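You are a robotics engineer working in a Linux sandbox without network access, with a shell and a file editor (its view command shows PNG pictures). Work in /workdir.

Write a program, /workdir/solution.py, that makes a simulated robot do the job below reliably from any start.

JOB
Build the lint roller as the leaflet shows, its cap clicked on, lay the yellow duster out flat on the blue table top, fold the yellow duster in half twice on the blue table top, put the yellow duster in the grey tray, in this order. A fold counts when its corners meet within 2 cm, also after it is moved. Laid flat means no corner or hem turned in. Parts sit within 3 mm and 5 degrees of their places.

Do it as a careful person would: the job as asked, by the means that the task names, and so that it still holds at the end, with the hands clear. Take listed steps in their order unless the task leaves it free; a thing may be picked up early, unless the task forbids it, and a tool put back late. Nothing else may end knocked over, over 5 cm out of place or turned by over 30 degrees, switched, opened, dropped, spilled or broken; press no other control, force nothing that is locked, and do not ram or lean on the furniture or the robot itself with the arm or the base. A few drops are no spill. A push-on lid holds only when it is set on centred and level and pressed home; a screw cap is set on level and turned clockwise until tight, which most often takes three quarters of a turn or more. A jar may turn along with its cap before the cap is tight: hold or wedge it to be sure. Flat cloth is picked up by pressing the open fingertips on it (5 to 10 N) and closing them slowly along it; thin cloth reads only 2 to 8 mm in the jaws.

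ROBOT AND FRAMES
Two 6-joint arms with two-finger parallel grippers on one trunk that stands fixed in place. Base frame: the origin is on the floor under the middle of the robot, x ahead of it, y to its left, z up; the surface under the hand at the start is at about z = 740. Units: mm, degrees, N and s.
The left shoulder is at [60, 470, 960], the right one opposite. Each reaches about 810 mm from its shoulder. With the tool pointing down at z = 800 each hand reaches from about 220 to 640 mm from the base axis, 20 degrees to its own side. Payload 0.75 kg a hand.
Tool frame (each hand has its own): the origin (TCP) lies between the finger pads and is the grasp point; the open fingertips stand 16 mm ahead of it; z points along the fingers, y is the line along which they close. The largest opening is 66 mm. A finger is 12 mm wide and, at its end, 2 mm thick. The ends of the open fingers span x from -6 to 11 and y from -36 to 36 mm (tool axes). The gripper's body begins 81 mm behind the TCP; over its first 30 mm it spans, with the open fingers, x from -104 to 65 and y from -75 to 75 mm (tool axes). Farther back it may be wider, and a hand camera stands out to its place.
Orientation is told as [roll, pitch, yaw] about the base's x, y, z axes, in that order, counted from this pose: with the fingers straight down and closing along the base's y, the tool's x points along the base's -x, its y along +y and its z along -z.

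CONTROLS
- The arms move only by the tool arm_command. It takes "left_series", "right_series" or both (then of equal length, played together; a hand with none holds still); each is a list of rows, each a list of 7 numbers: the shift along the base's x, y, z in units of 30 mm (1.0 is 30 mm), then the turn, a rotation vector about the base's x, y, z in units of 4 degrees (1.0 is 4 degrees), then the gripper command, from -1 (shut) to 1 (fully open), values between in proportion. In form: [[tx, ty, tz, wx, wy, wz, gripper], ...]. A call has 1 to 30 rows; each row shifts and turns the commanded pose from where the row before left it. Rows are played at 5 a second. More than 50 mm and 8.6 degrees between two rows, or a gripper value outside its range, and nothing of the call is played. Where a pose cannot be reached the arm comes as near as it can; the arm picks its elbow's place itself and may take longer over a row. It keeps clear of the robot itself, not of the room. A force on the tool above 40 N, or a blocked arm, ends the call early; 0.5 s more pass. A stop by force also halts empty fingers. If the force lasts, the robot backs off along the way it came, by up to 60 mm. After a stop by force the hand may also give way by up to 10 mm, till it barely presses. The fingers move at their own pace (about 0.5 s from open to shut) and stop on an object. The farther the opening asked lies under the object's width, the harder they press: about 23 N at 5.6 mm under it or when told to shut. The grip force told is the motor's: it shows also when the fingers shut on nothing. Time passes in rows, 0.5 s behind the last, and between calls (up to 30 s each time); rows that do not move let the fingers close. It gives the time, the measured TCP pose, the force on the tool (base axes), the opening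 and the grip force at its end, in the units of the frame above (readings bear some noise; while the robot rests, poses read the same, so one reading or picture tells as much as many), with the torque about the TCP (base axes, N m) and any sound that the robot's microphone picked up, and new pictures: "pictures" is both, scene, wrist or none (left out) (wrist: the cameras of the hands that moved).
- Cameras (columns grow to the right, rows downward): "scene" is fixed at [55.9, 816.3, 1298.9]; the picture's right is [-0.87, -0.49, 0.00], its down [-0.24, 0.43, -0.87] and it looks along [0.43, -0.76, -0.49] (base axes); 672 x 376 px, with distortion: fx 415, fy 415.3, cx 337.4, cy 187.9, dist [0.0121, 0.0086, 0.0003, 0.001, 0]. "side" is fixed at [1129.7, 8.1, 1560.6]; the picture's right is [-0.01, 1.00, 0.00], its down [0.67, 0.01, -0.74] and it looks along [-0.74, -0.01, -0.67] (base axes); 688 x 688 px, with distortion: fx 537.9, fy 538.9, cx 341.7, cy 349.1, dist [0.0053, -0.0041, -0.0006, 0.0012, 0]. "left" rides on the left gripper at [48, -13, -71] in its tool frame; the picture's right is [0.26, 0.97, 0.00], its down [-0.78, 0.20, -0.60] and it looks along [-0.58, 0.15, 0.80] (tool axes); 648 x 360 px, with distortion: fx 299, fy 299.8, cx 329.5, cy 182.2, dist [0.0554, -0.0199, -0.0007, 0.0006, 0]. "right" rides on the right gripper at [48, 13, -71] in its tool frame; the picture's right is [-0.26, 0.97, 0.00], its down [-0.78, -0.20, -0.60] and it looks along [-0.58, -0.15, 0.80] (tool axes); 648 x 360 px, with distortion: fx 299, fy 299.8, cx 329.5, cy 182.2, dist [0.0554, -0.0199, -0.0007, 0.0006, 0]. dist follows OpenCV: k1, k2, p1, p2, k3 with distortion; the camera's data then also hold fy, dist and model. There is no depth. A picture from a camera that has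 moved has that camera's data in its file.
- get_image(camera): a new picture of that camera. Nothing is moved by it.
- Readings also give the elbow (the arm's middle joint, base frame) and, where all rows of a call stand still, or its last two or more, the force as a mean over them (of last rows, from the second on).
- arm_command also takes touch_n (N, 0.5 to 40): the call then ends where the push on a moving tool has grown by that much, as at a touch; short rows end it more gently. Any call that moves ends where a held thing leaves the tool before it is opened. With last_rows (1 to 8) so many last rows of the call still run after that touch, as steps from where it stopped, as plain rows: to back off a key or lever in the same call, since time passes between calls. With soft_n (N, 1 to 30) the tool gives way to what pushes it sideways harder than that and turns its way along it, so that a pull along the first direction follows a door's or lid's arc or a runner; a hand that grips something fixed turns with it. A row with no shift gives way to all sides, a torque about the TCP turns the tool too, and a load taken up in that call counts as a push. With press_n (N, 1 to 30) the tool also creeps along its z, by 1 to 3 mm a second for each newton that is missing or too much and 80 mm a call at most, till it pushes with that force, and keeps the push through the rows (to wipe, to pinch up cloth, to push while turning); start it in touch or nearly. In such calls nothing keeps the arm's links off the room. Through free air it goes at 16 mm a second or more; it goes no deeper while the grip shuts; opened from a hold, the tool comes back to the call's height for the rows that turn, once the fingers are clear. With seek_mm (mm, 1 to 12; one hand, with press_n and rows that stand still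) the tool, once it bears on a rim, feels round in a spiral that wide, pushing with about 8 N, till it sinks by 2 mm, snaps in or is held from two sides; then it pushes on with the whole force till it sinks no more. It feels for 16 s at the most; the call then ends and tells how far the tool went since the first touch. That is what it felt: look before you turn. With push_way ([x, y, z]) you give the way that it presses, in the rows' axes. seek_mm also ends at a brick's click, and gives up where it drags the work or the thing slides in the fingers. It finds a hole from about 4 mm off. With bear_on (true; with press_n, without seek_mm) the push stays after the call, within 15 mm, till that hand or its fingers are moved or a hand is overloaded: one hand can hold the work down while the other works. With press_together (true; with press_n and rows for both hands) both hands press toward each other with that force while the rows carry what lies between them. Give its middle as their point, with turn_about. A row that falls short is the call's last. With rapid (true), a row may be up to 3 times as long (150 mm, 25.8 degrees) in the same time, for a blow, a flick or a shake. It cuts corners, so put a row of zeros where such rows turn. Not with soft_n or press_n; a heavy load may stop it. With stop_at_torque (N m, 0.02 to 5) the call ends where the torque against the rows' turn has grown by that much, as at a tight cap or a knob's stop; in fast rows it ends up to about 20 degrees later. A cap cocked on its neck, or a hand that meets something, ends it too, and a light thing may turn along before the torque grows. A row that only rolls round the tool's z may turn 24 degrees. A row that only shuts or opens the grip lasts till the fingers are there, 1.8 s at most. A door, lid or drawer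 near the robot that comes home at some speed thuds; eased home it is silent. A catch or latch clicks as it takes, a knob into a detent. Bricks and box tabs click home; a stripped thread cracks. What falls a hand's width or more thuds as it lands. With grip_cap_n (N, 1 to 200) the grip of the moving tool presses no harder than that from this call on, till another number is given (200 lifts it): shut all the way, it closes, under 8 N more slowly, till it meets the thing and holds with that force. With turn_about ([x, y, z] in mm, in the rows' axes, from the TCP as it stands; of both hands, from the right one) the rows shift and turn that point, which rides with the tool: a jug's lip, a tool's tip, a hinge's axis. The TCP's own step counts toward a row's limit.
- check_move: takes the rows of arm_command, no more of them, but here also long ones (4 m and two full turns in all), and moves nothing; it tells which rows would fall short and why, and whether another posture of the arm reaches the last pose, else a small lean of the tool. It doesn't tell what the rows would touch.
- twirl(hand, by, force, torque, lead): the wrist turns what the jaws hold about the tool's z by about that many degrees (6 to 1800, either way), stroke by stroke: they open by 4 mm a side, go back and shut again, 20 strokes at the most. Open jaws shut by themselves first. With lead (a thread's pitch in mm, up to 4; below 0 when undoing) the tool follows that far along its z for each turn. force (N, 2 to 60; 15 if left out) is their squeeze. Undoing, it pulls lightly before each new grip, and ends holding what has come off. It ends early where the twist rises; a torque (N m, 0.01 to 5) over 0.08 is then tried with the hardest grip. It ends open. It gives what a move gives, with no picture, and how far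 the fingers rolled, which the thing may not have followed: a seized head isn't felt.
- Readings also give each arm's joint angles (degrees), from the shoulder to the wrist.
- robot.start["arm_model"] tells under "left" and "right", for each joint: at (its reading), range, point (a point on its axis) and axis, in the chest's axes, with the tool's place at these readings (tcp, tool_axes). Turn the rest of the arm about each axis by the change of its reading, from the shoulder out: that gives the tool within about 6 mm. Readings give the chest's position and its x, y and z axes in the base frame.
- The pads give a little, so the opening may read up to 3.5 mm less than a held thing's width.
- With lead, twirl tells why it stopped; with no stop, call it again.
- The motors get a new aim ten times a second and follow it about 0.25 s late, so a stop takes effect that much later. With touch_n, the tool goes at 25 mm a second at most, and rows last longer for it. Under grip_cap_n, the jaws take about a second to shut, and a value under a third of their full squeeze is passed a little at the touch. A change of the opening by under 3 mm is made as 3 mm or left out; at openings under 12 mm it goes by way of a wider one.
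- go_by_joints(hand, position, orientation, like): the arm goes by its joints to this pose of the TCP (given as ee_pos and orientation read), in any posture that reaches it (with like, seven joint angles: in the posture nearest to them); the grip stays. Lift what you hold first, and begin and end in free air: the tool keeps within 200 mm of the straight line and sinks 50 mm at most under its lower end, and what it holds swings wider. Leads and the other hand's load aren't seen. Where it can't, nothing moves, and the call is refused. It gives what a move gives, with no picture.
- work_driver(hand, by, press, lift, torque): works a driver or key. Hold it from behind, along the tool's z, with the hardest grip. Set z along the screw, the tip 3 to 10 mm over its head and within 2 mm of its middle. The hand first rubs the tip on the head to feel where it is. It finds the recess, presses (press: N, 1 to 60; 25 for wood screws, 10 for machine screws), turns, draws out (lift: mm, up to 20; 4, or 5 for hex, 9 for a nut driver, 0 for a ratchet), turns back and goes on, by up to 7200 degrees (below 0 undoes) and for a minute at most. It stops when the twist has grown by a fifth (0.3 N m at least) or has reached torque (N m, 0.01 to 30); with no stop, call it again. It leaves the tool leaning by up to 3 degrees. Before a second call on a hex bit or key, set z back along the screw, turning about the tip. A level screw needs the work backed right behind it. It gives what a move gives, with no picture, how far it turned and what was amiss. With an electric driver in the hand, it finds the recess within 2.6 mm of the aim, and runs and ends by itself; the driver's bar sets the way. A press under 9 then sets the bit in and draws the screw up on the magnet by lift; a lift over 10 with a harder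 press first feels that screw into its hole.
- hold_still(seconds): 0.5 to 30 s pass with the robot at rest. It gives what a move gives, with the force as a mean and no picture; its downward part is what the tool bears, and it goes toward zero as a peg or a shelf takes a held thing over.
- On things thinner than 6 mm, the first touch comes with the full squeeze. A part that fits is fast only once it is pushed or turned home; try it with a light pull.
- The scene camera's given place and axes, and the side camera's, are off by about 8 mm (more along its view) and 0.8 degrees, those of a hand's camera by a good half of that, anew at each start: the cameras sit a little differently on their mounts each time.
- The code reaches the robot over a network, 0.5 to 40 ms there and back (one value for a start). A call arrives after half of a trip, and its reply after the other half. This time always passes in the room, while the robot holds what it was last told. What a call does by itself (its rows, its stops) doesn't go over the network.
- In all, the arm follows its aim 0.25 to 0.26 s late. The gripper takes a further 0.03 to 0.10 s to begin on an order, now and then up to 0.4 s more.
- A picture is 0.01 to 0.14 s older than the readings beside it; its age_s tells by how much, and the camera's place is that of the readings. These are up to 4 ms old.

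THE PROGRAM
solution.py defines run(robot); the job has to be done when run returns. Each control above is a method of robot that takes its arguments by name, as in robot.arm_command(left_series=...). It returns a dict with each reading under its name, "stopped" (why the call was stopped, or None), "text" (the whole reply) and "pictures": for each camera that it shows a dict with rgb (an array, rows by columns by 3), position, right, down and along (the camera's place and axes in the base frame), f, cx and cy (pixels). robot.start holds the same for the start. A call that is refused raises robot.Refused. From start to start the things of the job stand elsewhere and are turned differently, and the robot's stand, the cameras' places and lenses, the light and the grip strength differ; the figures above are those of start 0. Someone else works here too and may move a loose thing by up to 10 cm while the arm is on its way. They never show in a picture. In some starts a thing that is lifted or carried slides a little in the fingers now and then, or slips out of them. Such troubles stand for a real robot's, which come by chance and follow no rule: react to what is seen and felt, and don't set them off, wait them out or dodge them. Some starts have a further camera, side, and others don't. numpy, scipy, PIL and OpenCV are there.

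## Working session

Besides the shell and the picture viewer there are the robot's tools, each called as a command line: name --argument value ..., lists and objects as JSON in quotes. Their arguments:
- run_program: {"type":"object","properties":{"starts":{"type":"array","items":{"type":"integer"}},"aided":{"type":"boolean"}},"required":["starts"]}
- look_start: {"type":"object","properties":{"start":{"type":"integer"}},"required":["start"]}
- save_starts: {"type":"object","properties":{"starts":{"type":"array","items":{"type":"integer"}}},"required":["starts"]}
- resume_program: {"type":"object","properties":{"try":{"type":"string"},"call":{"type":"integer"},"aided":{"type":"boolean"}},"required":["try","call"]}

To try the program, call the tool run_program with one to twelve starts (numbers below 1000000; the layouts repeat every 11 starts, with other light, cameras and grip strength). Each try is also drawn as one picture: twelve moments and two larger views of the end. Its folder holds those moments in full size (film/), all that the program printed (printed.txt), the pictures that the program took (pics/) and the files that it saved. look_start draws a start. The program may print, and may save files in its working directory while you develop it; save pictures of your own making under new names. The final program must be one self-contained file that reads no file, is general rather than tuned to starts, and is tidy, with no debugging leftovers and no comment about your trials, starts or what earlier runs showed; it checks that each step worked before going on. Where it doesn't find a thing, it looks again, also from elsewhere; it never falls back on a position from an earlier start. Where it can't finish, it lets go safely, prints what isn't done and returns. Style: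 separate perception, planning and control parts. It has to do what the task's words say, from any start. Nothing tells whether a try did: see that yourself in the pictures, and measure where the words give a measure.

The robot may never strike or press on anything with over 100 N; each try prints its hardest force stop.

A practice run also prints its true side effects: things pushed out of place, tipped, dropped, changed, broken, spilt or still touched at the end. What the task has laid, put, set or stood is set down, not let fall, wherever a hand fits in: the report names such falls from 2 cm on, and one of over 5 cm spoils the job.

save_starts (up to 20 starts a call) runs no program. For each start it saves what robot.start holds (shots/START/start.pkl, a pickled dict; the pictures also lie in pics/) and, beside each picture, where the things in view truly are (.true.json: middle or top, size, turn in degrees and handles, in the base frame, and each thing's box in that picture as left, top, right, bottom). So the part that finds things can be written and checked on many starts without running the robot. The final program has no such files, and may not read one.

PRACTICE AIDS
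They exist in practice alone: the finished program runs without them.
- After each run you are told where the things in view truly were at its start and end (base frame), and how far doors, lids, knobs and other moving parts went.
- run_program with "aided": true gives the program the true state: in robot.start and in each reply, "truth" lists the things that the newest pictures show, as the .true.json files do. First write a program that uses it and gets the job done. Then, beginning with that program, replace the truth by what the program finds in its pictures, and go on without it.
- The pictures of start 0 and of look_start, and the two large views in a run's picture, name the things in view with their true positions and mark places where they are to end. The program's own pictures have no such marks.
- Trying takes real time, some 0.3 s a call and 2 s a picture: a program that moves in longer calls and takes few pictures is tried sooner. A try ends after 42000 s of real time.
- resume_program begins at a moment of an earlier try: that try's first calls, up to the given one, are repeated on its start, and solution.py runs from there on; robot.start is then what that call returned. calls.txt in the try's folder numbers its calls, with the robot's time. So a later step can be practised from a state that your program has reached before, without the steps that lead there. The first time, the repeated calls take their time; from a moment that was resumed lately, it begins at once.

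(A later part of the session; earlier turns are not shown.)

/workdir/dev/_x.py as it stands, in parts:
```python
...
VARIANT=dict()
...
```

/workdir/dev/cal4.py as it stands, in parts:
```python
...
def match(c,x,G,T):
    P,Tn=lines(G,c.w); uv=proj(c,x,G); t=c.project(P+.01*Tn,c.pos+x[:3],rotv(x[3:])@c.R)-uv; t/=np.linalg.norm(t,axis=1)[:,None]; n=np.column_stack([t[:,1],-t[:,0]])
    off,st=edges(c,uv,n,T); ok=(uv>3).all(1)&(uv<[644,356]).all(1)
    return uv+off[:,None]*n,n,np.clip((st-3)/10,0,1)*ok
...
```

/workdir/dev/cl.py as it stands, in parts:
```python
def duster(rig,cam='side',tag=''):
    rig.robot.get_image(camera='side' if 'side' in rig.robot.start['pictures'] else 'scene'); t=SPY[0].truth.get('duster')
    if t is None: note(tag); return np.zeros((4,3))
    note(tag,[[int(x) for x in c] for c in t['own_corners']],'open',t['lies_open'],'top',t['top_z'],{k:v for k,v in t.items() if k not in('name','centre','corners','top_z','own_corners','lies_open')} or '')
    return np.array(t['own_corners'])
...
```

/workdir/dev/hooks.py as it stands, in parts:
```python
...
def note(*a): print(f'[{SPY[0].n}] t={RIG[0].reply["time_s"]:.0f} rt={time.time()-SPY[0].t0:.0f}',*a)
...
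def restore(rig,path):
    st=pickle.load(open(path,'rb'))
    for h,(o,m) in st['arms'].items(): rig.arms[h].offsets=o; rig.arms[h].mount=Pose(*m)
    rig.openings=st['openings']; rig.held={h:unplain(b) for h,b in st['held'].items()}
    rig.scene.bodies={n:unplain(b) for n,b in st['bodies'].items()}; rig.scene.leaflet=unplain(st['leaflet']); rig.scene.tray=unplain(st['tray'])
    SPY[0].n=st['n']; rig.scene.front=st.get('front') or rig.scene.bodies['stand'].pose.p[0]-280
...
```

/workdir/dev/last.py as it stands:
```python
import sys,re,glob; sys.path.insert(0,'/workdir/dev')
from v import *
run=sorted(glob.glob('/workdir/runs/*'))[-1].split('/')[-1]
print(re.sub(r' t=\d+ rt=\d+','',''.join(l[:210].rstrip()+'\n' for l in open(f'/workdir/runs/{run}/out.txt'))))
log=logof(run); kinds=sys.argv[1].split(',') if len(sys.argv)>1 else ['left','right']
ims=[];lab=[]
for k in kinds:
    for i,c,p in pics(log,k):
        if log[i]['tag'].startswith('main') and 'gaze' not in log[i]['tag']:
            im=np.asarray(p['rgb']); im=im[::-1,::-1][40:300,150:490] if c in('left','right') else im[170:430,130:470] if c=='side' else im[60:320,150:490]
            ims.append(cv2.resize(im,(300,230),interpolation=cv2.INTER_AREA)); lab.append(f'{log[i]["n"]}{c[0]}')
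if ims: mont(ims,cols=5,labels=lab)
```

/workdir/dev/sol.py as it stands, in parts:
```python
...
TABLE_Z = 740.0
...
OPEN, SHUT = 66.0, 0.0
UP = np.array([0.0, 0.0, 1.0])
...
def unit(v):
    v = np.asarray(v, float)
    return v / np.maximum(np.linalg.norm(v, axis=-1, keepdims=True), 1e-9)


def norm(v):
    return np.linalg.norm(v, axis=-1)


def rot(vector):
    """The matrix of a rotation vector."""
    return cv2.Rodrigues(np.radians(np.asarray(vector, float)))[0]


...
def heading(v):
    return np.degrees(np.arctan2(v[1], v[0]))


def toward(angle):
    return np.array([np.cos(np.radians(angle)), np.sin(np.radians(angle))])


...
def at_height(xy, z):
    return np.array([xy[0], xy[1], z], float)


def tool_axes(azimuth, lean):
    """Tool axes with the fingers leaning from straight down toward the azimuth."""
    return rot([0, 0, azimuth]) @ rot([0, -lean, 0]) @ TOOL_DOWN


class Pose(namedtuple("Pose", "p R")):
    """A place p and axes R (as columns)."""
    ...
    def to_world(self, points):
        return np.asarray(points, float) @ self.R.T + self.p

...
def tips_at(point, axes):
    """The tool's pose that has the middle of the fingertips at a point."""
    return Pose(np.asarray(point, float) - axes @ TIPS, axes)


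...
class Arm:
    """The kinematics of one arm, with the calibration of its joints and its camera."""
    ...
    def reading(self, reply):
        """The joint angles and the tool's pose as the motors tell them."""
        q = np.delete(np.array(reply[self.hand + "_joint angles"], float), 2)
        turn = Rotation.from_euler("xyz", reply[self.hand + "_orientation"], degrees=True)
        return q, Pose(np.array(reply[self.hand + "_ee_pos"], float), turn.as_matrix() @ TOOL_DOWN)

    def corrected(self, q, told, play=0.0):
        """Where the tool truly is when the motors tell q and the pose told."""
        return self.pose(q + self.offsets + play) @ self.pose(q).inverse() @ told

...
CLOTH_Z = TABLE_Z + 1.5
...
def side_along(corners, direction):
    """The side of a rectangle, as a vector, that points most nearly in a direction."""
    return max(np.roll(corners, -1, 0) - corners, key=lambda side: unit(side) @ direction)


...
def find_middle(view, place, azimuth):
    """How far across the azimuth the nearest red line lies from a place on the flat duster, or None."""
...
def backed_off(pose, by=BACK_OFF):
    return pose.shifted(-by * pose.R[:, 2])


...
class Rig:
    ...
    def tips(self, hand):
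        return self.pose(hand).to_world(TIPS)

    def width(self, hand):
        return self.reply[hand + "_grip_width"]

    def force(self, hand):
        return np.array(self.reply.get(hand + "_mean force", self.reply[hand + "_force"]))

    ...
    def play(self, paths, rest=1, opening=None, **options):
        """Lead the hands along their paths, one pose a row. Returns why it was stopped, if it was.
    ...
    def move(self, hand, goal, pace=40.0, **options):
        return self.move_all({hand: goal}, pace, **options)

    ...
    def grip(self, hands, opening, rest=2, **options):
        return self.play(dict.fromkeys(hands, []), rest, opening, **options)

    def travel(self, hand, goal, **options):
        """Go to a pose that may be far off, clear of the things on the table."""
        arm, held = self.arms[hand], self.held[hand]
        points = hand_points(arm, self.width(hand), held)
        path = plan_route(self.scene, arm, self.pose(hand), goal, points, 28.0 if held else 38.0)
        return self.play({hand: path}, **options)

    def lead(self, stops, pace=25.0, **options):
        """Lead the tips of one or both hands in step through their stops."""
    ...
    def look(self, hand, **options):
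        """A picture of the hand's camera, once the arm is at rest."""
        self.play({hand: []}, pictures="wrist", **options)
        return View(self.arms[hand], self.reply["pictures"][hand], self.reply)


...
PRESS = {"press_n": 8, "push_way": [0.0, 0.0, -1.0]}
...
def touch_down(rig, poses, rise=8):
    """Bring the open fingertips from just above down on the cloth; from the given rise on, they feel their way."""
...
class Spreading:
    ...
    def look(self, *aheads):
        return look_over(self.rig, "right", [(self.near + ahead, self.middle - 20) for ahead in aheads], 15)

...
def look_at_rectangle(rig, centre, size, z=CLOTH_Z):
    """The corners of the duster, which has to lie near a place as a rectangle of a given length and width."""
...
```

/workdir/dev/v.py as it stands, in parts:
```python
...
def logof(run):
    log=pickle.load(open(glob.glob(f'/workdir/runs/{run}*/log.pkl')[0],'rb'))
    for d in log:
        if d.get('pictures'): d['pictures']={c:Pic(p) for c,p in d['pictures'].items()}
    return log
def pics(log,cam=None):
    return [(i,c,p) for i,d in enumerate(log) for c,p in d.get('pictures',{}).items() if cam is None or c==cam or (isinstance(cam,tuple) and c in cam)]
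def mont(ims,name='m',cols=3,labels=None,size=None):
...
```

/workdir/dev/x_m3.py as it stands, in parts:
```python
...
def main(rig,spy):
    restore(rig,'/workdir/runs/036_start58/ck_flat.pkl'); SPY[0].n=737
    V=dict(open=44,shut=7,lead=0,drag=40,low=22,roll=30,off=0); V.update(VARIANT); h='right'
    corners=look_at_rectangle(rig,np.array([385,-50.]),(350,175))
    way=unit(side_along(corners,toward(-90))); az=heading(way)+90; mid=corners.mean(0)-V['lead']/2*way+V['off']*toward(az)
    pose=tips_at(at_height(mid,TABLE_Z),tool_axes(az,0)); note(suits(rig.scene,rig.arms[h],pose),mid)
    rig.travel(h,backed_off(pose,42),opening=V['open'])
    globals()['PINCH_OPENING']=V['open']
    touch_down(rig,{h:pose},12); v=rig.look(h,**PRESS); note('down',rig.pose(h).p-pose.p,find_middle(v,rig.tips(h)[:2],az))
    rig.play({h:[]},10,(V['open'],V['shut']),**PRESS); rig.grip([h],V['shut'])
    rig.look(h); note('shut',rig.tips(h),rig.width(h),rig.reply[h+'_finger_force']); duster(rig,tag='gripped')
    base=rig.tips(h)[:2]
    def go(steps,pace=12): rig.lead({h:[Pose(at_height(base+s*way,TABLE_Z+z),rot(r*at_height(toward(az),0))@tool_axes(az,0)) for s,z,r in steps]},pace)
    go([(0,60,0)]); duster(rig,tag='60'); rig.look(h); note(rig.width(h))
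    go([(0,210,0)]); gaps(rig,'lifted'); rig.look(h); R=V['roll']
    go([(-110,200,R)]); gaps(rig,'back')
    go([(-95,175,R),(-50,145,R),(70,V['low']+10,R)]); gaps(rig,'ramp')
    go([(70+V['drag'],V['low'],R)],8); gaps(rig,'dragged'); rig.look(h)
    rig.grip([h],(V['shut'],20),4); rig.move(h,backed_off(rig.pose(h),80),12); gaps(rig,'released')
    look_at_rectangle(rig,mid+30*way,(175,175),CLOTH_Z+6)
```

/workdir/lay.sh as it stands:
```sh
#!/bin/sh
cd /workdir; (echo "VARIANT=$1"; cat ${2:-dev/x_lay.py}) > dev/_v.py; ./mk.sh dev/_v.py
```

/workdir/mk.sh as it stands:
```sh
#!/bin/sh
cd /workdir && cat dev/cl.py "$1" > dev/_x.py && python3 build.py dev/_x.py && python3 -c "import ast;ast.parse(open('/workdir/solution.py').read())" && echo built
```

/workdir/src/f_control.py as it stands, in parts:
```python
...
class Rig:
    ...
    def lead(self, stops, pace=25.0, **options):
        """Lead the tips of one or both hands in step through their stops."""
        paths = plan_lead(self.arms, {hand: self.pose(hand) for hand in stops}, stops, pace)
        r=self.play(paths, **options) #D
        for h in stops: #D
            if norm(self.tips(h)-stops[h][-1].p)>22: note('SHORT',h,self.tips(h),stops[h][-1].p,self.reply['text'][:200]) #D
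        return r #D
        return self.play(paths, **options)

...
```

View /workdir/view/m.png

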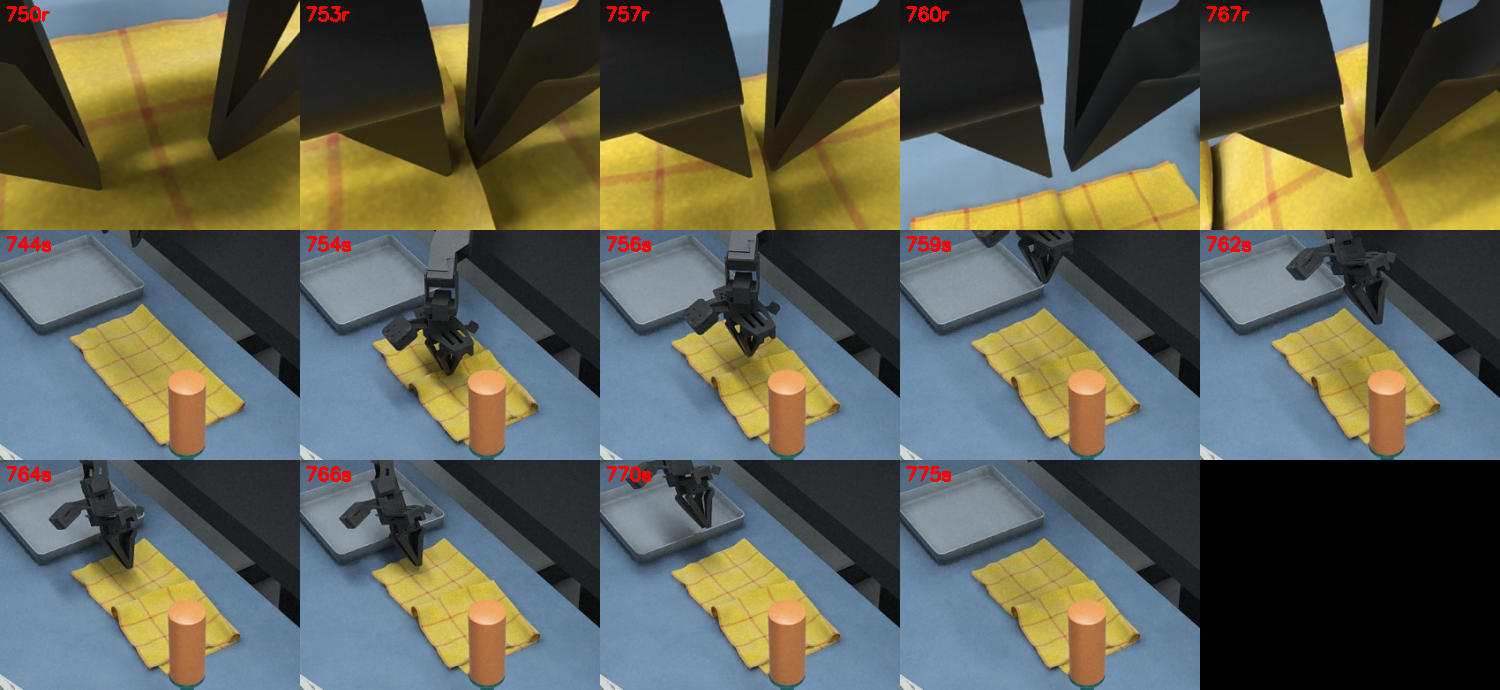

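```bash
cd /workdir && cat > dev/tq.py <<'E'
import sys; sys.path.insert(0,'/workdir/dev')
from v import *
import sol
np.set_printoptions(precision=2)
run,h,a,b=sys.argv[1],sys.argv[2],int(sys.argv[3]),int(sys.argv[4])
for d in logof(run):
    if a<=d['n']<=b and d['call']=='arm_command' and h+'_series' in d['kw']:
        arm=sol.Arm(h); arm.offsets=d['arms'][h][0]; P=arm.corrected(*arm.reading(d))
        print(d['n'],d['tag'].split('/')[-3:-1],'z %.1f'%P.to_world(sol.TIPS)[2],'roll %.1f'%np.degrees(np.arcsin(P.R[2,1])),'F',np.array(d[h+'_force'])@P.R,'M',np.array(d[h+'_ft_torque'])@P.R,'w',d[h+'_grip_width'],[k for k in d if 'mean' in k])
E
python3 dev/tq.py 044 right 745 756; python3 dev/tq.py 043 right 750 762; python3 dev/tq.py 043 left 750 762; python3 dev/tq.py 040 right 741 750
```

```text
745 ['main', 'travel'] z 782.2 roll -0.4 F [-1.12 -0.22 -2.59] M [ 0.06  0.01 -0.14] w 43.9 []
746 ['touch_down', 'move_all'] z 768.2 roll -0.1 F [ 0.13  1.59 -2.  ] M [ 0.13 -0.01 -0.02] w 43.9 []
747 ['touch_down', 'move_all'] z 756.4 roll -0.0 F [ 0.28 -0.7  -1.9 ] M [ 0.01  0.09 -0.08] w 43.9 []
748 ['move', 'move_all'] z 751.4 roll 0.2 F [ 5.18 -7.49 -2.2 ] M [0.06 0.01 0.04] w 43.9 []
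749 ['touch_down', 'grip'] z 742.8 roll 1.1 F [  5.61  -6.41 -10.66] M [0.31 0.1  0.05] w 44.2 ['left_mean force', 'right_mean force']
750 ['main', 'look'] z 742.8 roll 1.1 F [  6.1   -6.82 -10.67] M [0.31 0.11 0.02] w 44.2 []
751 ['main'] z 742.4 roll 1.6 F [ 1.15 -0.67 -9.44] M [ 0.12  0.08 -0.03] w 6.9 ['left_mean force', 'right_mean force']
752 ['main', 'grip'] z 742.4 roll 1.6 F [ 2.24 -1.29 -9.57] M [0.09 0.06 0.  ] w 6.9 ['left_mean force', 'right_mean force']
753 ['main', 'look'] z 742.4 roll 1.6 F [  0.42  -1.42 -10.85] M [ 0.07  0.09 -0.02] w 6.9 ['left_mean force', 'right_mean force']
755 ['go', 'lead'] z 781.6 roll -1.9 F [-0.97  0.54  4.07] M [-0.05 -0.07  0.06] w 7.3 []
753 ['move', 'move_all'] z 753.3 roll 2.9 F [ 4.9   7.49 -5.36] M [ 0.04 -0.04  0.06] w 43.9 []
754 ['move', 'move_all'] z 751.5 roll 3.0 F [-2.17 -1.53 -2.34] M [-0.02  0.07  0.04] w 43.9 []
755 ['touch_down', 'grip'] z 743.9 roll 3.1 F [  0.32   4.06 -10.94] M [0.15 0.21 0.01] w 43.2 ['left_mean force', 'right_mean force']
757 ['main', 'look'] z 744.0 roll 3.1 F [ -1.13   3.93 -11.31] M [0.15 0.17 0.04] w 43.2 []
758 ['main'] z 744.7 roll 0.9 F [-6.78 -5.69 -8.54] M [-0.14 -0.01  0.06] w 3.6 []
759 ['main', 'grip'] z 744.8 roll 0.9 F [-6.55 -6.5  -8.34] M [-0.14 -0.04  0.06] w 3.6 ['left_mean force', 'right_mean force']
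761 ['main', 'look'] z 744.8 roll 0.8 F [-5.61 -6.75 -8.3 ] M [-0.15 -0.02  0.05] w 3.6 ['left_mean force', 'right_mean force']
750 ['move', 'move_all'] z 751.4 roll 4.2 F [-1.76  1.44 -2.69] M [ 0.14  0.06 -0.06] w 43.9 []
751 ['move', 'move_all'] z 751.9 roll 4.2 F [ 3.66 -5.66 -6.08] M [-0.11 -0.04 -0.01] w 43.9 []
752 ['move', 'move_all'] z 751.1 roll 3.5 F [-3.73  2.97  3.98] M [-0.12 -0.04 -0.03] w 43.9 []
755 ['touch_down', 'grip'] z 745.1 roll 3.7 F [  1.31  -2.25 -12.17] M [ 0.33 -0.01 -0.02] w 44.6 ['left_mean force', 'right_mean force']
756 ['main', 'look'] z 745.1 roll 3.7 F [  0.65  -2.18 -12.95] M [ 0.31  0.08 -0.04] w 44.6 []
758 ['main'] z 744.7 roll 4.5 F [ -1.48  -4.67 -12.7 ] M [-0.05  0.06 -0.08] w 2.0 []
759 ['main', 'grip'] z 744.8 roll 4.5 F [-2.01 -4.51 -9.75] M [-0.04 -0.01 -0.11] w 2.0 ['left_mean force', 'right_mean force']
760 ['main', 'look'] z 744.9 roll 4.5 F [-2.44 -3.32 -9.29] M [-0.09 -0.06 -0.1 ] w 2.0 ['left_mean force', 'right_mean force']
741 ['touch_down', 'move_all'] z 757.1 roll 4.9 F [-0.59  1.64 -2.57] M [0.07 0.04 0.  ] w 43.9 []
742 ['move', 'move_all'] z 753.2 roll 4.6 F [ 5.64 -2.26 -2.29] M [-0.02 -0.08  0.03] w 43.9 []
743 ['move', 'move_all'] z 750.8 roll 4.2 F [ 0.68 -1.16 -2.19] M [-0.07 -0.01 -0.03] w 43.9 []
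744 ['move', 'move_all'] z 752.7 roll 4.2 F [ 1.06 -2.19  2.14] M [-0.09 -0.   -0.05] w 43.9 []
745 ['touch_down', 'grip'] z 742.1 roll 4.7 F [  5.64  -3.37 -12.14] M [0.31 0.06 0.06] w 44.6 ['left_mean force', 'right_mean force']
746 ['second_fold', 'look'] z 742.1 roll 4.7 F [ 4.4  -3.52 -9.91] M [0.16 0.05 0.11] w 44.6 []
747 ['second_fold', 'gather'] z 741.9 roll 4.8 F [  4.11  -4.15 -11.36] M [0.09 0.01 0.01] w 2.6 []
748 ['gather', 'grip'] z 742.0 roll 4.8 F [  2.06  -1.71 -11.83] M [0.05 0.2  0.03] w 2.6 ['left_mean force', 'right_mean force']
749 ['second_fold', 'look'] z 742.0 roll 4.8 F [  2.07  -1.88 -11.04] M [0.07 0.25 0.08] w 2.6 ['left_mean force', 'right_mean force']
```

```bash
cd /workdir && cat > dev/x_lv.py <<'E'
def main(rig,spy):
    restore(rig,'/workdir/runs/036_start58/ck_flat.pkl'); SPY[0].n=737; h='right'
    def tell(tag): 
        P=rig.pose(h); note(tag,'tips',rig.tips(h),'roll %.2f'%np.degrees(np.arcsin(P.R[2,1])),'F',rig.force(h)@P.R,'M',(np.array(rig.reply[h+'_ft_torque'])@P.R*100).round(),'w',rig.width(h))
    mid=np.array([386,-110.])
    for r,opts in ((3,dict(press_n=15,soft_n=1)),(-3,dict(press_n=15,soft_n=1)),(2,dict(press_n=28))):
        pose=tips_at(at_height(mid,TABLE_Z),rot([r,0,0])@tool_axes(0,0))
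        rig.travel(h,backed_off(pose,42),opening=44); tell('air')
        touch_down(rig,{h:pose},12); tell('down')
        for k in range(3):
            try: rig.grip([h],44,6,push_way=[0,0,-1],**opts)
            except Exception as e: note(e); break
            tell(f'{opts}')
    for f in (10,22):
        pose=tips_at(at_height(mid,TABLE_Z),rot([3,0,0])@tool_axes(0,0))
        rig.travel(h,backed_off(pose,30),opening=44); touch_down(rig,{h:pose},12); rig.grip([h],44,6,push_way=[0,0,-1],press_n=f); tell('start')
        for k in range(9):
            rig.move(h,tips_at(rig.tips(h),rot([-.8,0,0])@rig.pose(h).R),rest=2,push_way=[0,0,-1],press_n=f); tell(f'step {f}')
E
./lay.sh "dict()" dev/x_lv.py
```

```text
built
```

resume_program --try "040_start58" --call 737 --aided true

```text
start 58: the program ran to its end; ended at 1215 s after 59 calls; force stops 0; side effects: lr duster is still touched; picture: runs/045_start58/film.png
truly, at the start (base frame, mm): roller drum middle [322.0, 168.0, 784.0], turned -48.0 degrees; bearing ring middle [306.0, 338.0, 746.0], turned -147.0 degrees; fresh lint roll middle [402.0, 222.0, 790.0], turned 15.0 degrees; roller cover middle [610.0, 371.0, 802.0], turned -35.0 degrees; roller end cap middle [212.0, 192.0, 749.0], turned 137.0 degrees; yellow duster middle [517.0, -117.0, 762.0], its own corners [[605.0, -31.0, 768.0], [506.0, -91.0, 741.0], [398.0, -151.0, 741.0], [585.0, -128.0, 768.0]], 20% lying open; blue table top top [560.0, -45.0, 740.0], turned -90.0 degrees; tray top [390.0, -390.0, 744.0], turned -90.0 degrees; lint roller handle middle [490.0, 225.0, 849.0], turned -90.0 degrees
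truly, at the end (base frame, mm): roller cover middle [488.0, 224.0, 903.0], turned 15.0 degrees; yellow duster middle [383.0, -56.0, 743.0], its own corners [[473.0, 117.0, 746.0], [465.0, -230.0, 744.0], [461.0, -234.0, 743.0], [463.0, 119.0, 742.0]], 49% lying open; blue table top top [560.0, -45.0, 740.0], turned -90.0 degrees; tray top [390.0, -390.0, 744.0], turned -90.0 degrees; grey tray middle [390.0, -390.0, 755.0], turned -90.0 degrees; lint roller handle middle [489.0, 225.0, 849.0], turned -90.0 degrees
```

```bash
cd /workdir; python3 dev/last.py right,side
```

```text
[738] air tips [ 383.  -117.5  782.6] roll 2.63 F [-1.2  0.6 -2.1] M [ 11.   1. -11.] w 43.9
[744] down tips [ 382.9 -113.4  743.2] roll 3.16 F [ 2.4 -3.2 -9.2] M [20.  0. -6.] w 44.2
[745] {'press_n': 15, 'soft_n': 1} tips [ 384.3 -111.8  743.1] roll 2.53 F [  4.2  -4.9 -15.4] M [31. 14.  1.] w 44.2
[746] {'press_n': 15, 'soft_n': 1} tips [ 384.1 -111.7  742.5] roll 1.41 F [  3.8  -4.3 -16.3] M [31.  5.  1.] w 44.2
[747] {'press_n': 15, 'soft_n': 1} tips [ 384.  -111.6  742.2] roll 0.29 F [  3.6  -4.2 -16.1] M [23. 22. -3.] w 44.2
[748] air tips [ 384.2 -112.6  767. ] roll -4.05 F [-0.9  0.2  4.8] M [-11.   2.  -4.] w 43.9
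[752] down tips [ 387.4 -108.8  743.2] roll -2.17 F [ 5.2 -5.6 -7.9] M [-10.   7.  -4.] w 43.6
[753] {'press_n': 15, 'soft_n': 1} tips [ 390.  -105.7  742.6] roll -1.58 F [  4.6  -5.3 -14.5] M [-15.  23. -19.] w 43.6
[754] {'press_n': 15, 'soft_n': 1} tips [ 390.3 -105.3  742.5] roll -1.18 F [  4.1  -4.8 -15.9] M [-14.  21.  -8.] w 43.6
[755] {'press_n': 15, 'soft_n': 1} tips [ 390.4 -105.3  742.5] roll -1.27 F [  4.3  -5.2 -16.2] M [-34.   9.  -3.] w 43.6
[756] air tips [ 376.9 -120.9  761.4] roll -0.05 F [-5.4  7.6  3.8] M [ -3. -11.  -0.] w 43.9
[760] down tips [ 387.2 -108.9  743.3] roll 2.53 F [ 5.  -6.1 -8.6] M [18.  1. -1.] w 44.2
[761] {'press_n': 28} tips [ 394.1 -101.1  743.2] roll 4.00 F [  5.   -5.6 -24.4] M [95. 50.  5.] w 44.6
[762] {'press_n': 28} tips [ 395. -100.  743.] roll 4.20 F [  5.3  -6.  -31.5] M [102.  53.  -1.] w 44.6
[763] {'press_n': 28} tips [395.6 -99.5 743.1] roll 4.30 F [  5.6  -6.3 -32. ] M [94. 40.  4.] w 44.6
[770] start tips [ 387.1 -108.4  743.6] roll 3.75 F [  3.6  -3.7 -12.1] M [42. 18. -0.] w 44.2
[771] step 10 tips [ 387.5 -107.8  743.1] roll 3.13 F [  5.3  -5.6 -12.5] M [21.  7.  0.] w 44.2
[772] step 10 tips [ 387.4 -108.   742.7] roll 2.21 F [  3.9  -4.6 -11. ] M [19.  5.  5.] w 43.9
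[773] step 10 tips [ 387.5 -108.3  742.8] roll 1.70 F [  4.1  -5.1 -11.8] M [18.  8. -3.] w 44.2
[774] step 10 tips [ 387.6 -108.4  742.4] roll 0.68 F [  4.3  -5.2 -11.9] M [12.  9. -0.] w 43.9
[775] step 10 tips [ 387.6 -107.9  742.1] roll 0.17 F [  4.9  -6.1 -12.5] M [ 3. 12. -5.] w 43.9
[776] step 10 tips [ 387.5 -107.8  742.3] roll -0.74 F [  4.7  -6.5 -12. ] M [-26.  12.  -8.] w 43.9
[777] step 10 tips [ 388.3 -107.6  742.8] roll -1.64 F [  5.2  -6.8 -12.2] M [-28.   6. -11.] w 43.6
[778] step 10 tips [ 389.  -106.3  743.2] roll -2.27 F [  3.5  -5.6 -12.3] M [-16.  20. -11.] w 43.6
[779] step 10 tips [ 389.  -106.4  743.3] roll -2.99 F [  3.9  -6.1 -12.1] M [-28.  14.  -4.] w 43.6
[787] start tips [ 394.5 -100.3  744. ] roll 5.83 F [  4.5  -3.6 -21.3] M [74. 31. 11.] w 44.2
[788] step 22 tips [395.4 -99.7 743.6] roll 5.03 F [  5.9  -5.4 -28.1] M [59. 23.  3.] w 44.2
[789] step 22 tips [395.3 -99.8 743.3] roll 4.00 F [  4.3  -4.9 -25.2] M [50. 24. -4.] w 44.2
[790] step 22 tips [395.2 -99.6 743.3] roll 3.70 F [  4.3  -4.  -24.1] M [53. 21. -2.] w 43.9
[791] step 22 tips [395.1 -99.6 742.9] roll 2.47 F [  3.7  -4.5 -23.9] M [59. 26. -1.] w 44.2
[792] step 22 tips [395.  -99.3 742.4] roll 1.86 F [  4.2  -4.6 -24.2] M [51. 23. -2.] w 44.2
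[793] step 22 tips [395.1 -99.3 742.1] roll 0.95 F [  3.8  -5.  -23.7] M [49. 24. -2.] w 44.2
[794] step 22 tips [395.3 -99.3 741.7] roll 0.23 F [  4.5  -6.7 -24.6] M [15. 25. -2.] w 44.2
[795] step 22 tips [395.3 -99.1 741.8] roll -0.37 F [  4.4  -7.  -23.3] M [-39.  28. -12.] w 43.6
[796] step 22 tips [395.1 -98.9 742.1] roll -0.98 F [  5.   -8.5 -24.3] M [-48.  28. -13.] w 43.6
```

```bash
cd /workdir && cat >> dev/cl.py <<'E'
def gaps(rig,tag):
    c=duster(rig,tag=tag); note('GAPS',np.sort(norm(c[:,None,:2]-c[None,:,:2])[np.triu_indices(4,1)]).round(),'rel',(c-c.mean(0)).round().astype(int).tolist()); return c
def roll_of(rig,h): return np.degrees(np.arcsin(rig.pose(h).R[2,1]))
def level(rig,hands,F=15,tol=0.1):
    P=dict(press_n=F,push_way=[0,0,-1]); rig.grip(hands,None,4,**P); steps=dict.fromkeys(hands,0.0); log={h:[] for h in hands}
    for k in range(12):
        paths={}
        for h in hands:
            pose=rig.pose(h); axis=unit(np.cross(pose.R[:,1],UP)); m=np.array(rig.reply[h+'_ft_torque'])@axis; log[h].append((round(roll_of(rig,h),1),round(m*100)))
            if abs(m)>tol:
                s=steps[h]=-np.sign(m)*(0.8 if not steps[h] else max(abs(steps[h])*(0.5 if steps[h]*m>0 else 1),0.25))
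                paths[h]=[tips_at(rig.tips(h),rot(s*axis)@pose.R)]
        if not paths: break
        rig.play({h:paths.get(h,[]) for h in hands},2,**P)
    note('level',{h:[(float(a),int(b)) for a,b in l] for h,l in log.items()}); return P
E
python3 - <<'E'
s=open('/workdir/dev/x_m3.py').read()
s=s[s.index('def main'):]
s=s.replace("v=rig.look(h,**PRESS)","P=level(rig,[h]); v=rig.look(h,**P)")
s=s.replace("rig.play({h:[]},10,(V['open'],V['shut']),**PRESS)","rig.play({h:[]},14,(V['open'],V['shut']),**P); note('roll',roll_of(rig,h))")
open('/workdir/dev/x_m3.py','w').write(s)
E
./lay.sh "dict(shut=0)" dev/x_m3.py
```

```text
built
```

resume_program --try "040_start58" --call 737 --aided true

```text
start 58: the program ran to its end; ended at 1200 s after 52 calls; force stops 0; side effects: none; picture: runs/046_start58/film.png
truly, at the start (base frame, mm): roller drum middle [322.0, 168.0, 784.0], turned -48.0 degrees; bearing ring middle [306.0, 338.0, 746.0], turned -147.0 degrees; fresh lint roll middle [402.0, 222.0, 790.0], turned 15.0 degrees; roller cover middle [610.0, 371.0, 802.0], turned -35.0 degrees; roller end cap middle [212.0, 192.0, 749.0], turned 137.0 degrees; yellow duster middle [517.0, -117.0, 762.0], its own corners [[605.0, -31.0, 768.0], [506.0, -91.0, 741.0], [398.0, -151.0, 741.0], [585.0, -128.0, 768.0]], 20% lying open; blue table top top [560.0, -45.0, 740.0], turned -90.0 degrees; tray top [390.0, -390.0, 744.0], turned -90.0 degrees; lint roller handle middle [490.0, 225.0, 849.0], turned -90.0 degrees
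truly, at the end (base frame, mm): roller cover middle [488.0, 224.0, 903.0], turned 15.0 degrees; yellow duster middle [392.0, -28.0, 743.0], its own corners [[481.0, 148.0, 746.0], [477.0, -201.0, 744.0], [473.0, -206.0, 743.0], [470.0, 150.0, 742.0]], 49% lying open; blue table top top [560.0, -45.0, 740.0], turned -90.0 degrees; tray top [390.0, -390.0, 744.0], turned -90.0 degrees; lint roller handle middle [489.0, 225.0, 849.0], turned -90.0 degrees; grey tray middle [390.0, -390.0, 755.0], turned -90.0 degrees
```

```bash
cd /workdir; python3 dev/last.py right,side
```

```text
[744] RECT (350, 175) sides [171.  354.8 174.8 358.7] faults [24.   5.3] [[477, 125, 746], [471, -226, 744], [467, -230, 743], [466, 127, 742]] open 0.5 top 756.0
[744] GAPS [  5.7  11.9 351.1 353.  355.2 357. ]
[744] True [386.2 -53.7]
[763] level {'right': [(1.2, -53), (2.3, -64), (2.9, -71), (4.2, -69), (5.0, -66), (5.9, -65), (6.6, -53), (7.4, -68), (8.4, -67), (9.2, -70), (10.0, -59), (10.6, -63)]}
[764] down [4.1 2.7 6.4] -3.5
[765] roll 11.7376873457431
[767] shut [393.8 -51.3 742.2] 0.0 21.2
[768] gripped [[481, 148, 746], [477, -201, 744], [472, -206, 743], [470, 150, 742]] open 0.49 top 756.0
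[769] SHORT right [384.5 -54.4 779.3] [393.8 -51.3 800. ] time_s: 1175.0
left_ee_pos: [297.6, 468.6, 1086.9]
left_orientation: [3.2, -0.2, 3.9]
left_force: [0.3, 0.5, 0.2]
left_ft_torque: [-0.01, 0.02, -0.06]
left_grip_width: 66.0
left_finger_force: 0.1
left
[770] 60 [[481, 148, 746], [477, -201, 744], [473, -206, 743], [470, 150, 742]] open 0.49 top 756.0
[771] 0.0
[773] lifted [[481, 148, 746], [477, -201, 744], [473, -206, 743], [470, 150, 742]] open 0.49 top 756.0
[773] GAPS [  6.  11. 349. 351. 354. 356.] rel [[6, 175, 2], [2, -174, 0], [-2, -179, -1], [-5, 177, -2]]
[776] back [[481, 148, 746], [477, -201, 744], [473, -206, 743], [470, 150, 742]] open 0.49 top 756.0
[776] GAPS [  6.  11. 349. 351. 354. 356.] rel [[6, 175, 2], [2, -174, 0], [-2, -179, -1], [-5, 177, -2]]
[778] ramp [[481, 148, 746], [477, -201, 744], [473, -206, 743], [470, 150, 742]] open 0.49 top 756.0
[778] GAPS [  6.  11. 349. 351. 354. 356.] rel [[6, 175, 2], [2, -174, 0], [-2, -179, -1], [-5, 177, -2]]
[780] dragged [[481, 148, 746], [477, -201, 744], [473, -206, 743], [470, 150, 742]] open 0.49 top 756.0
[780] GAPS [  6.  11. 349. 351. 354. 356.] rel [[6, 175, 2], [2, -174, 0], [-2, -179, -1], [-5, 177, -2]]
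[784] released [[481, 148, 746], [477, -201, 744], [473, -206, 743], [470, 150, 742]] open 0.49 top 756.0
[784] GAPS [  6.  11. 349. 351. 354. 356.] rel [[6, 175, 2], [2, -174, 0], [-2, -179, -1], [-5, 177, -2]]
[789] RECT (175, 175) sides [171.8 347.4 174.2 350.2] faults [6.1 6.2] [[481, 148, 746], [477, -201, 744], [473, -206, 743], [470, 150, 742]] open 0.49 top 756.0
[789] GAPS [  6.5  11.9 349.  351.1 354.1 356. ]
Traceback (most recent call last):
  File "solution.py", line 2397, in run
    try: main(rig,spy)
         ~~~~^^^^^^^^^
  File "solution.py", line 2463, in main
    look_at_rectangle(rig,mid+30*way,(175,175),CLOTH_Z+6)
    ~~~~~~~~~~~~~~~~~^^^^^^^^^^^^^^^^^^^^^^^^^^^^^^^^^^^^
  File "solution.py", line 2157, in look_at_rectangle
    raise Setback("the duster doesn't lie as it should")
<run_path>.Setback: the duster doesn't lie as it should
```

View /workdir/view/m.png

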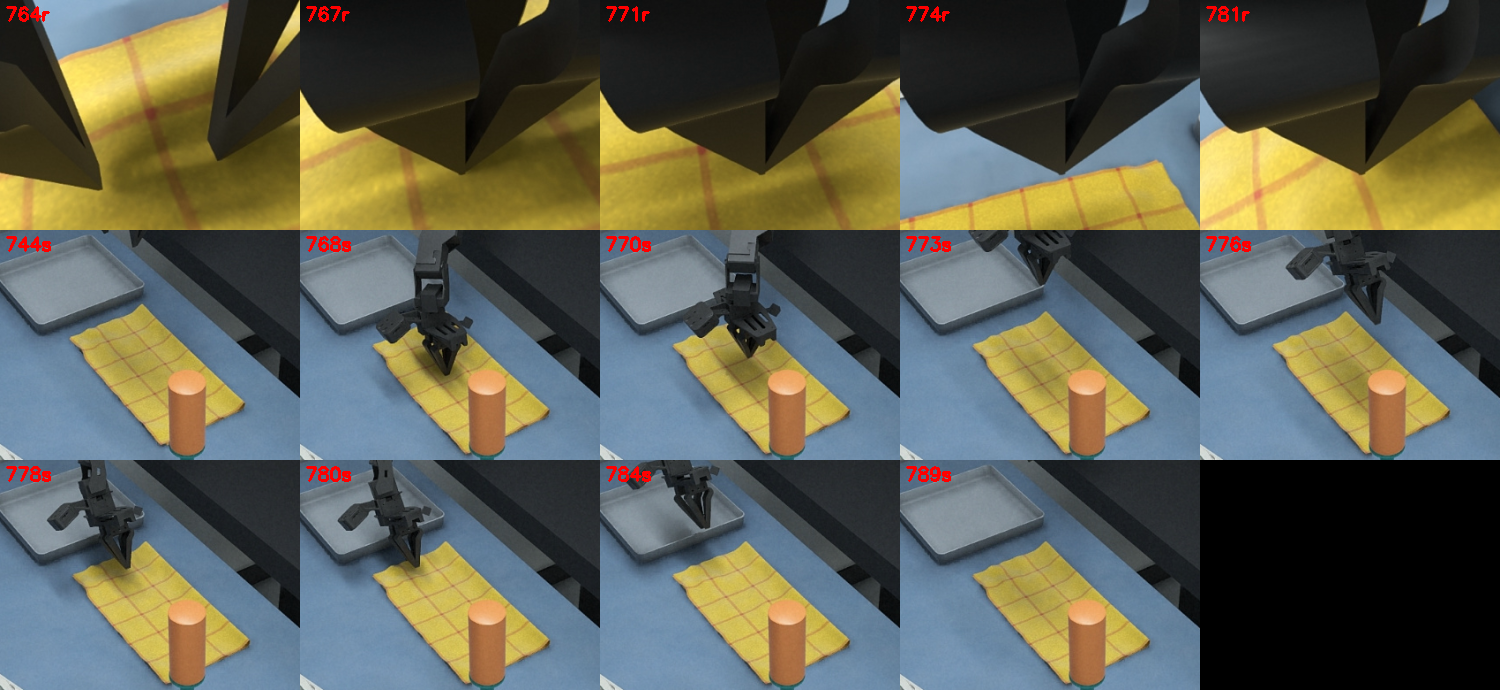

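```bash
cd /workdir && python3 - <<'E'
s=open('/workdir/dev/cl.py').read()
s=s.replace("s=steps[h]=-np.sign(m)*(0.8 if not steps[h] else max(abs(steps[h])*(0.5 if steps[h]*m>0 else 1),0.25))","s=steps[h]=np.sign(m)*(0.8 if not steps[h] else max(abs(steps[h])*(0.5 if steps[h]*m<0 else 1),0.25))")
open('/workdir/dev/cl.py','w').write(s)
s=open('/workdir/dev/x_m3.py').read()
s=s.replace("    look_at_rectangle(rig,mid+30*way,(175,175),CLOTH_Z+6)\n","    duster(rig,'side')\n")
open('/workdir/dev/x_m3.py','w').write(s)
s=open('/workdir/dev/last.py').read()
s=s.replace("for l in open(f'/workdir/runs/{run}/out.txt')","for l in open(f'/workdir/runs/{run}/out.txt') if not re.match('(left|right)(_|$)',l)")
s=s.replace("mont(ims,cols=5,labels=lab)","mont([cv2.resize(i,(250,192),interpolation=cv2.INTER_AREA) for i in ims],cols=6,labels=lab)")
open('/workdir/dev/last.py','w').write(s)
E
sed -i "s/,self.reply\['text'\]\[:200\])/)/" src/f_control.py
./lay.sh "dict(shut=0)" dev/x_m3.py
```

```text
built
```

resume_program --try "040_start58" --call 737 --aided true

```text
start 58: the program ran to its end; ended at 1188 s after 37 calls; force stops 0; side effects: none; picture: runs/047_start58/film.png
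truly, at the start (base frame, mm): roller drum middle [322.0, 168.0, 784.0], turned -48.0 degrees; bearing ring middle [306.0, 338.0, 746.0], turned -147.0 degrees; fresh lint roll middle [402.0, 222.0, 790.0], turned 15.0 degrees; roller cover middle [610.0, 371.0, 802.0], turned -35.0 degrees; roller end cap middle [212.0, 192.0, 749.0], turned 137.0 degrees; yellow duster middle [517.0, -117.0, 762.0], its own corners [[605.0, -31.0, 768.0], [506.0, -91.0, 741.0], [398.0, -151.0, 741.0], [585.0, -128.0, 768.0]], 20% lying open; blue table top top [560.0, -45.0, 740.0], turned -90.0 degrees; tray top [390.0, -390.0, 744.0], turned -90.0 degrees; lint roller handle middle [490.0, 225.0, 849.0], turned -90.0 degrees
truly, at the end (base frame, mm): roller cover middle [488.0, 224.0, 903.0], turned 15.0 degrees; yellow duster middle [388.0, -78.0, 749.0], its own corners [[478.0, 12.0, 749.0], [455.0, -24.0, 741.0], [472.0, 2.0, 741.0], [459.0, 12.0, 744.0]], 26% lying open; blue table top top [560.0, -45.0, 740.0], turned -90.0 degrees; tray top [390.0, -390.0, 744.0], turned -90.0 degrees; grey tray middle [390.0, -390.0, 755.0], turned -90.0 degrees; lint roller handle middle [489.0, 225.0, 849.0], turned -90.0 degrees
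```

```bash
cd /workdir; python3 dev/last.py right,side
```

```text
[744] RECT (350, 175) sides [171.5 355.5 173.8 358.6] faults [23.  6.] [[477, 125, 746], [471, -226, 744], [467, -230, 743], [466, 127, 742]] open 0.5 top 756.0
[744] GAPS [  5.7  11.9 351.1 353.  355.2 357. ]
[744] True [386.2 -53.5]
[752] level {'right': [(1.2, -51), (0.9, -31), (0.0, 3)]}
[753] down [2.4 3.4 2.2] -1.5
  [754] main/play stop: stopped in row 11 (right hand): the held thing left the tool; the commanded pose is now the measured one | sound: None
[754] roll 0.13127013858381215
[756] shut [390.9 -45.4 743.5] 4.0 9.2
[757] gripped [[482, 118, 746], [477, -199, 744], [473, -204, 743], [471, 121, 742]] open 0.45 top 780.0
[759] 60 [[484, 96, 746], [479, -181, 744], [475, -186, 743], [474, 99, 742]] open 0.4 top 814.0
[760] 4.0
[762] lifted [[480, -35, 795], [456, -75, 799], [456, -63, 793], [466, -39, 791]] open 0.08 top 971.0
[762] GAPS [12. 15. 26. 37. 37. 47.] rel [[16, 18, 0], [-8, -22, 4], [-8, -10, -2], [2, 14, -4]]
[765] back [[463, 70, 758], [434, 33, 757], [439, 40, 757], [450, 66, 754]] open 0.08 top 939.0
[765] GAPS [ 9. 14. 28. 37. 38. 47.] rel [[16, 18, 2], [-12, -19, 0], [-8, -12, 0], [4, 14, -2]]
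[767] ramp [[477, 41, 748], [451, 4, 741], [471, 28, 741], [459, 40, 743]] open 0.23 top 801.0
[767] GAPS [14. 17. 18. 31. 37. 45.] rel [[12, 13, 5], [-14, -24, -2], [6, 0, -2], [-6, 12, 0]]
[769] dragged [[478, 12, 748], [455, -24, 741], [472, 2, 741], [459, 12, 743]] open 0.25 top 777.0
[769] GAPS [12. 16. 19. 31. 36. 43.] rel [[12, 12, 5], [-11, -24, -2], [6, 2, -2], [-7, 12, 0]]
[773] released [[478, 12, 749], [455, -24, 741], [472, 2, 741], [459, 12, 744]] open 0.26 top 768.0
[773] GAPS [12. 16. 19. 31. 36. 43.] rel [[12, 12, 5], [-11, -24, -3], [6, 2, -3], [-7, 12, 0]]
[774]  [[478, 12, 749], [455, -24, 741], [472, 2, 741], [459, 12, 744]] open 0.26 top 768.0
```

View /workdir/view/m.png

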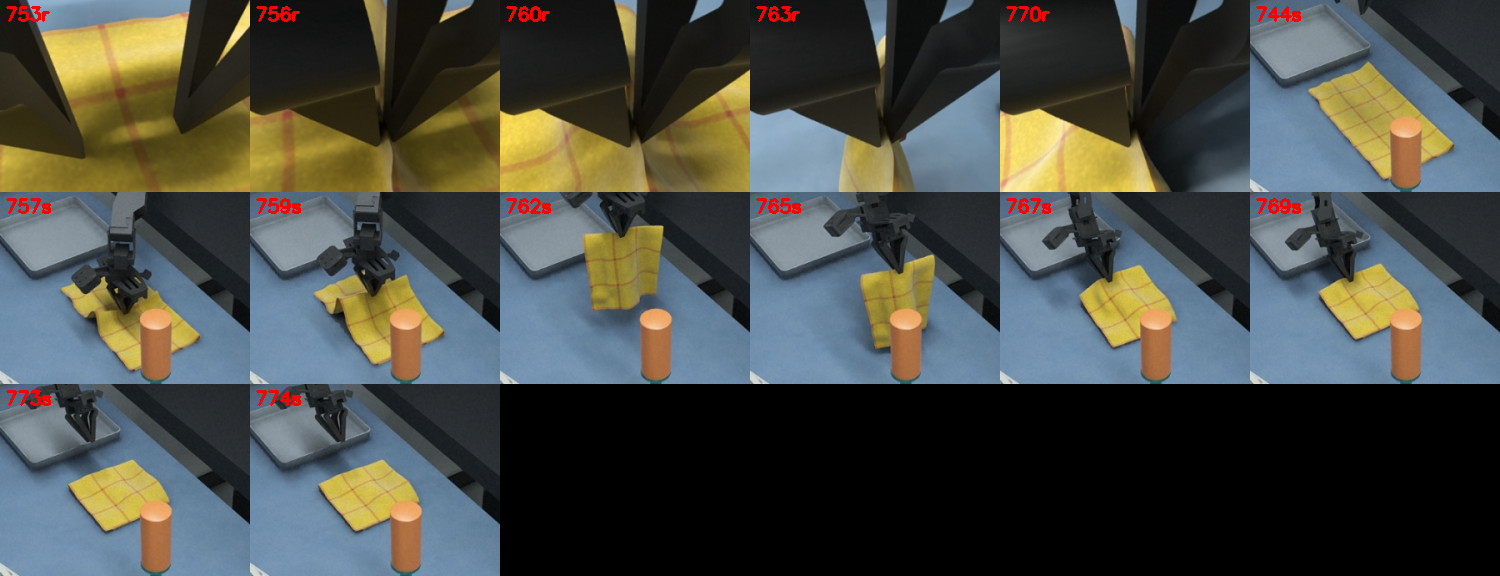

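```bash
cd /workdir && cat > dev/x_m3.py <<'E'
def main(rig,spy):
    restore(rig,'/workdir/runs/036_start58/ck_flat.pkl'); SPY[0].n=737
    V=dict(lead=0,roll=30,off=0,steps=[(-135,190),(-105,168),(-75,155),(-45,146),(-10,138),(30,108),(70,70),(115,28),(140,22)]); V.update(VARIANT); h='right'
    corners=look_at_rectangle(rig,np.array([385,-50.]),(350,175))
    way=unit(side_along(corners,toward(-90))); az=heading(way)+90; mid=corners.mean(0)-V['lead']/2*way+V['off']*toward(az)
    pose=tips_at(at_height(mid,TABLE_Z),tool_axes(az,0))
    rig.travel(h,backed_off(pose,42),opening=44)
    touch_down(rig,{h:pose},12); P=level(rig,[h]); v=rig.look(h,**P); note('down',rig.pose(h).p-pose.p,find_middle(v,rig.tips(h)[:2],az))
    rig.play({h:[]},14,(44,SHUT),**P); rig.grip([h],SHUT)
    note('shut',rig.tips(h),rig.width(h),rig.reply[h+'_finger_force']); duster(rig,tag='gripped')
    base=rig.tips(h)[:2]
    def go(steps,pace=12): rig.lead({h:[Pose(at_height(base+s*way,TABLE_Z+z),rot(r*at_height(toward(az),0))@tool_axes(az,0)) for s,z,r in steps]},pace)
    go([(0,60,0)]); go([(0,210,0)]); gaps(rig,'lifted'); R=V['roll']
    for s,z in V['steps']: go([(s,z,R)]); duster(rig,tag=f'{rig.tips(h).round()}')
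    rig.grip([h],(SHUT,20),4); rig.move(h,backed_off(rig.pose(h),80),12); gaps(rig,'released')
E
./lay.sh "dict()" dev/x_m3.py
```

```text
built
```

resume_program --try "040_start58" --call 737 --aided true

```text
start 58: the program ran to its end; ended at 1192 s after 49 calls; force stops 0; side effects: none; picture: runs/048_start58/film.png
truly, at the start (base frame, mm): roller drum middle [322.0, 168.0, 784.0], turned -48.0 degrees; bearing ring middle [306.0, 338.0, 746.0], turned -147.0 degrees; fresh lint roll middle [402.0, 222.0, 790.0], turned 15.0 degrees; roller cover middle [610.0, 371.0, 802.0], turned -35.0 degrees; roller end cap middle [212.0, 192.0, 749.0], turned 137.0 degrees; yellow duster middle [517.0, -117.0, 762.0], its own corners [[605.0, -31.0, 768.0], [506.0, -91.0, 741.0], [398.0, -151.0, 741.0], [585.0, -128.0, 768.0]], 20% lying open; blue table top top [560.0, -45.0, 740.0], turned -90.0 degrees; tray top [390.0, -390.0, 744.0], turned -90.0 degrees; lint roller handle middle [490.0, 225.0, 849.0], turned -90.0 degrees
truly, at the end (base frame, mm): roller cover middle [488.0, 224.0, 903.0], turned 15.0 degrees; yellow duster middle [393.0, -109.0, 749.0], its own corners [[491.0, -26.0, 742.0], [414.0, -42.0, 741.0], [423.0, -39.0, 741.0], [475.0, -23.0, 741.0]], 25% lying open; blue table top top [560.0, -45.0, 740.0], turned -90.0 degrees; tray top [390.0, -390.0, 744.0], turned -90.0 degrees; grey tray middle [390.0, -390.0, 755.0], turned -90.0 degrees; lint roller handle middle [489.0, 225.0, 849.0], turned -90.0 degrees
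```

```bash
cd /workdir; python3 dev/last.py side; cat > dev/zoom.py <<'E'
import sys; sys.path.insert(0,'/workdir/dev')
from v import *
run=sorted(glob.glob('/workdir/runs/*'))[-1].split('/')[-1]; log=logof(run); x0,y0,w,h=map(int,sys.argv[1:5]); first=int(sys.argv[5]); ims=[];lab=[]
for i,c,p in pics(log,'side')[first:]:
    ims.append(cv2.resize(np.asarray(p['rgb'])[y0:y0+h,x0:x0+w],(300,300*h//w),interpolation=cv2.INTER_CUBIC)); lab.append(log[i]['n'])
mont(ims,cols=5,labels=lab)
E
python3 dev/zoom.py 200 200 200 170 4
```

```text
[744] RECT (350, 175) sides [172.3 355.4 174.4 358.9] faults [25.9  6.3] [[477, 125, 746], [471, -226, 744], [467, -230, 743], [466, 127, 742]] open 0.5 top 756.0
[744] GAPS [  5.7  11.9 351.1 353.  355.2 357. ]
[758] level {'right': [(0.9, -53), (0.4, -15), (-0.3, 22), (0.1, -17), (0.2, -25), (-0.1, 21), (0.3, -18), (0.0, 3)]}
[759] down [4.6 6.1 2.3] -2.5
[761] shut [391.8 -44.8 742.2] 3.3 23.1
[762] gripped [[483, 117, 746], [477, -199, 744], [473, -203, 743], [473, 120, 742]] open 0.45 top 782.0
[763] SHORT right [383.6 -58.7 772.5] [391.8 -44.8 800. ]
[765] lifted [[481, -34, 797], [455, -73, 800], [457, -61, 794], [471, -38, 793]] open 0.08 top 972.0
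[765] GAPS [11. 12. 27. 36. 38. 47.] rel [[15, 18, 1], [-11, -22, 4], [-9, -10, -2], [5, 14, -3]]
[767] [394.  90. 928.] [[470, 96, 766], [437, 60, 762], [442, 71, 762], [459, 94, 761]] open 0.08 top 940.0
[769] [391.  59. 898.] [[470, 90, 741], [434, 49, 741], [445, 56, 741], [459, 91, 741]] open 0.1 top 911.0
[771] [393.  29. 898.] [[475, 72, 742], [424, 43, 741], [439, 41, 741], [467, 74, 741]] open 0.12 top 910.0
[773] [392.   1. 887.] [[483, 63, 741], [421, 44, 741], [438, 39, 741], [474, 67, 741]] open 0.14 top 900.0
[775] [392. -36. 881.] [[485, 35, 742], [415, 25, 741], [426, 22, 741], [475, 39, 741]] open 0.14 top 894.0
[777] [391. -74. 850.] [[490, 33, 741], [416, 23, 741], [426, 21, 741], [477, 38, 741]] open 0.18 top 862.0
[779] [ 389. -115.  815.] [[494, 17, 741], [415, 3, 741], [424, 7, 741], [477, 22, 741]] open 0.22 top 828.0
[781] [ 391. -158.  771.] [[492, -3, 742], [414, -18, 741], [424, -14, 741], [476, 0, 741]] open 0.24 top 784.0
[783] [ 390. -185.  761.] [[491, -27, 742], [414, -43, 741], [423, -39, 741], [475, -24, 741]] open 0.24 top 775.0
[786] released [[491, -26, 742], [414, -42, 741], [423, -39, 741], [475, -23, 741]] open 0.25 top 767.0
[786] GAPS [ 9. 16. 54. 64. 69. 79.] rel [[40, 6, 1], [-37, -10, 0], [-28, -6, 0], [24, 10, 0]]
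```

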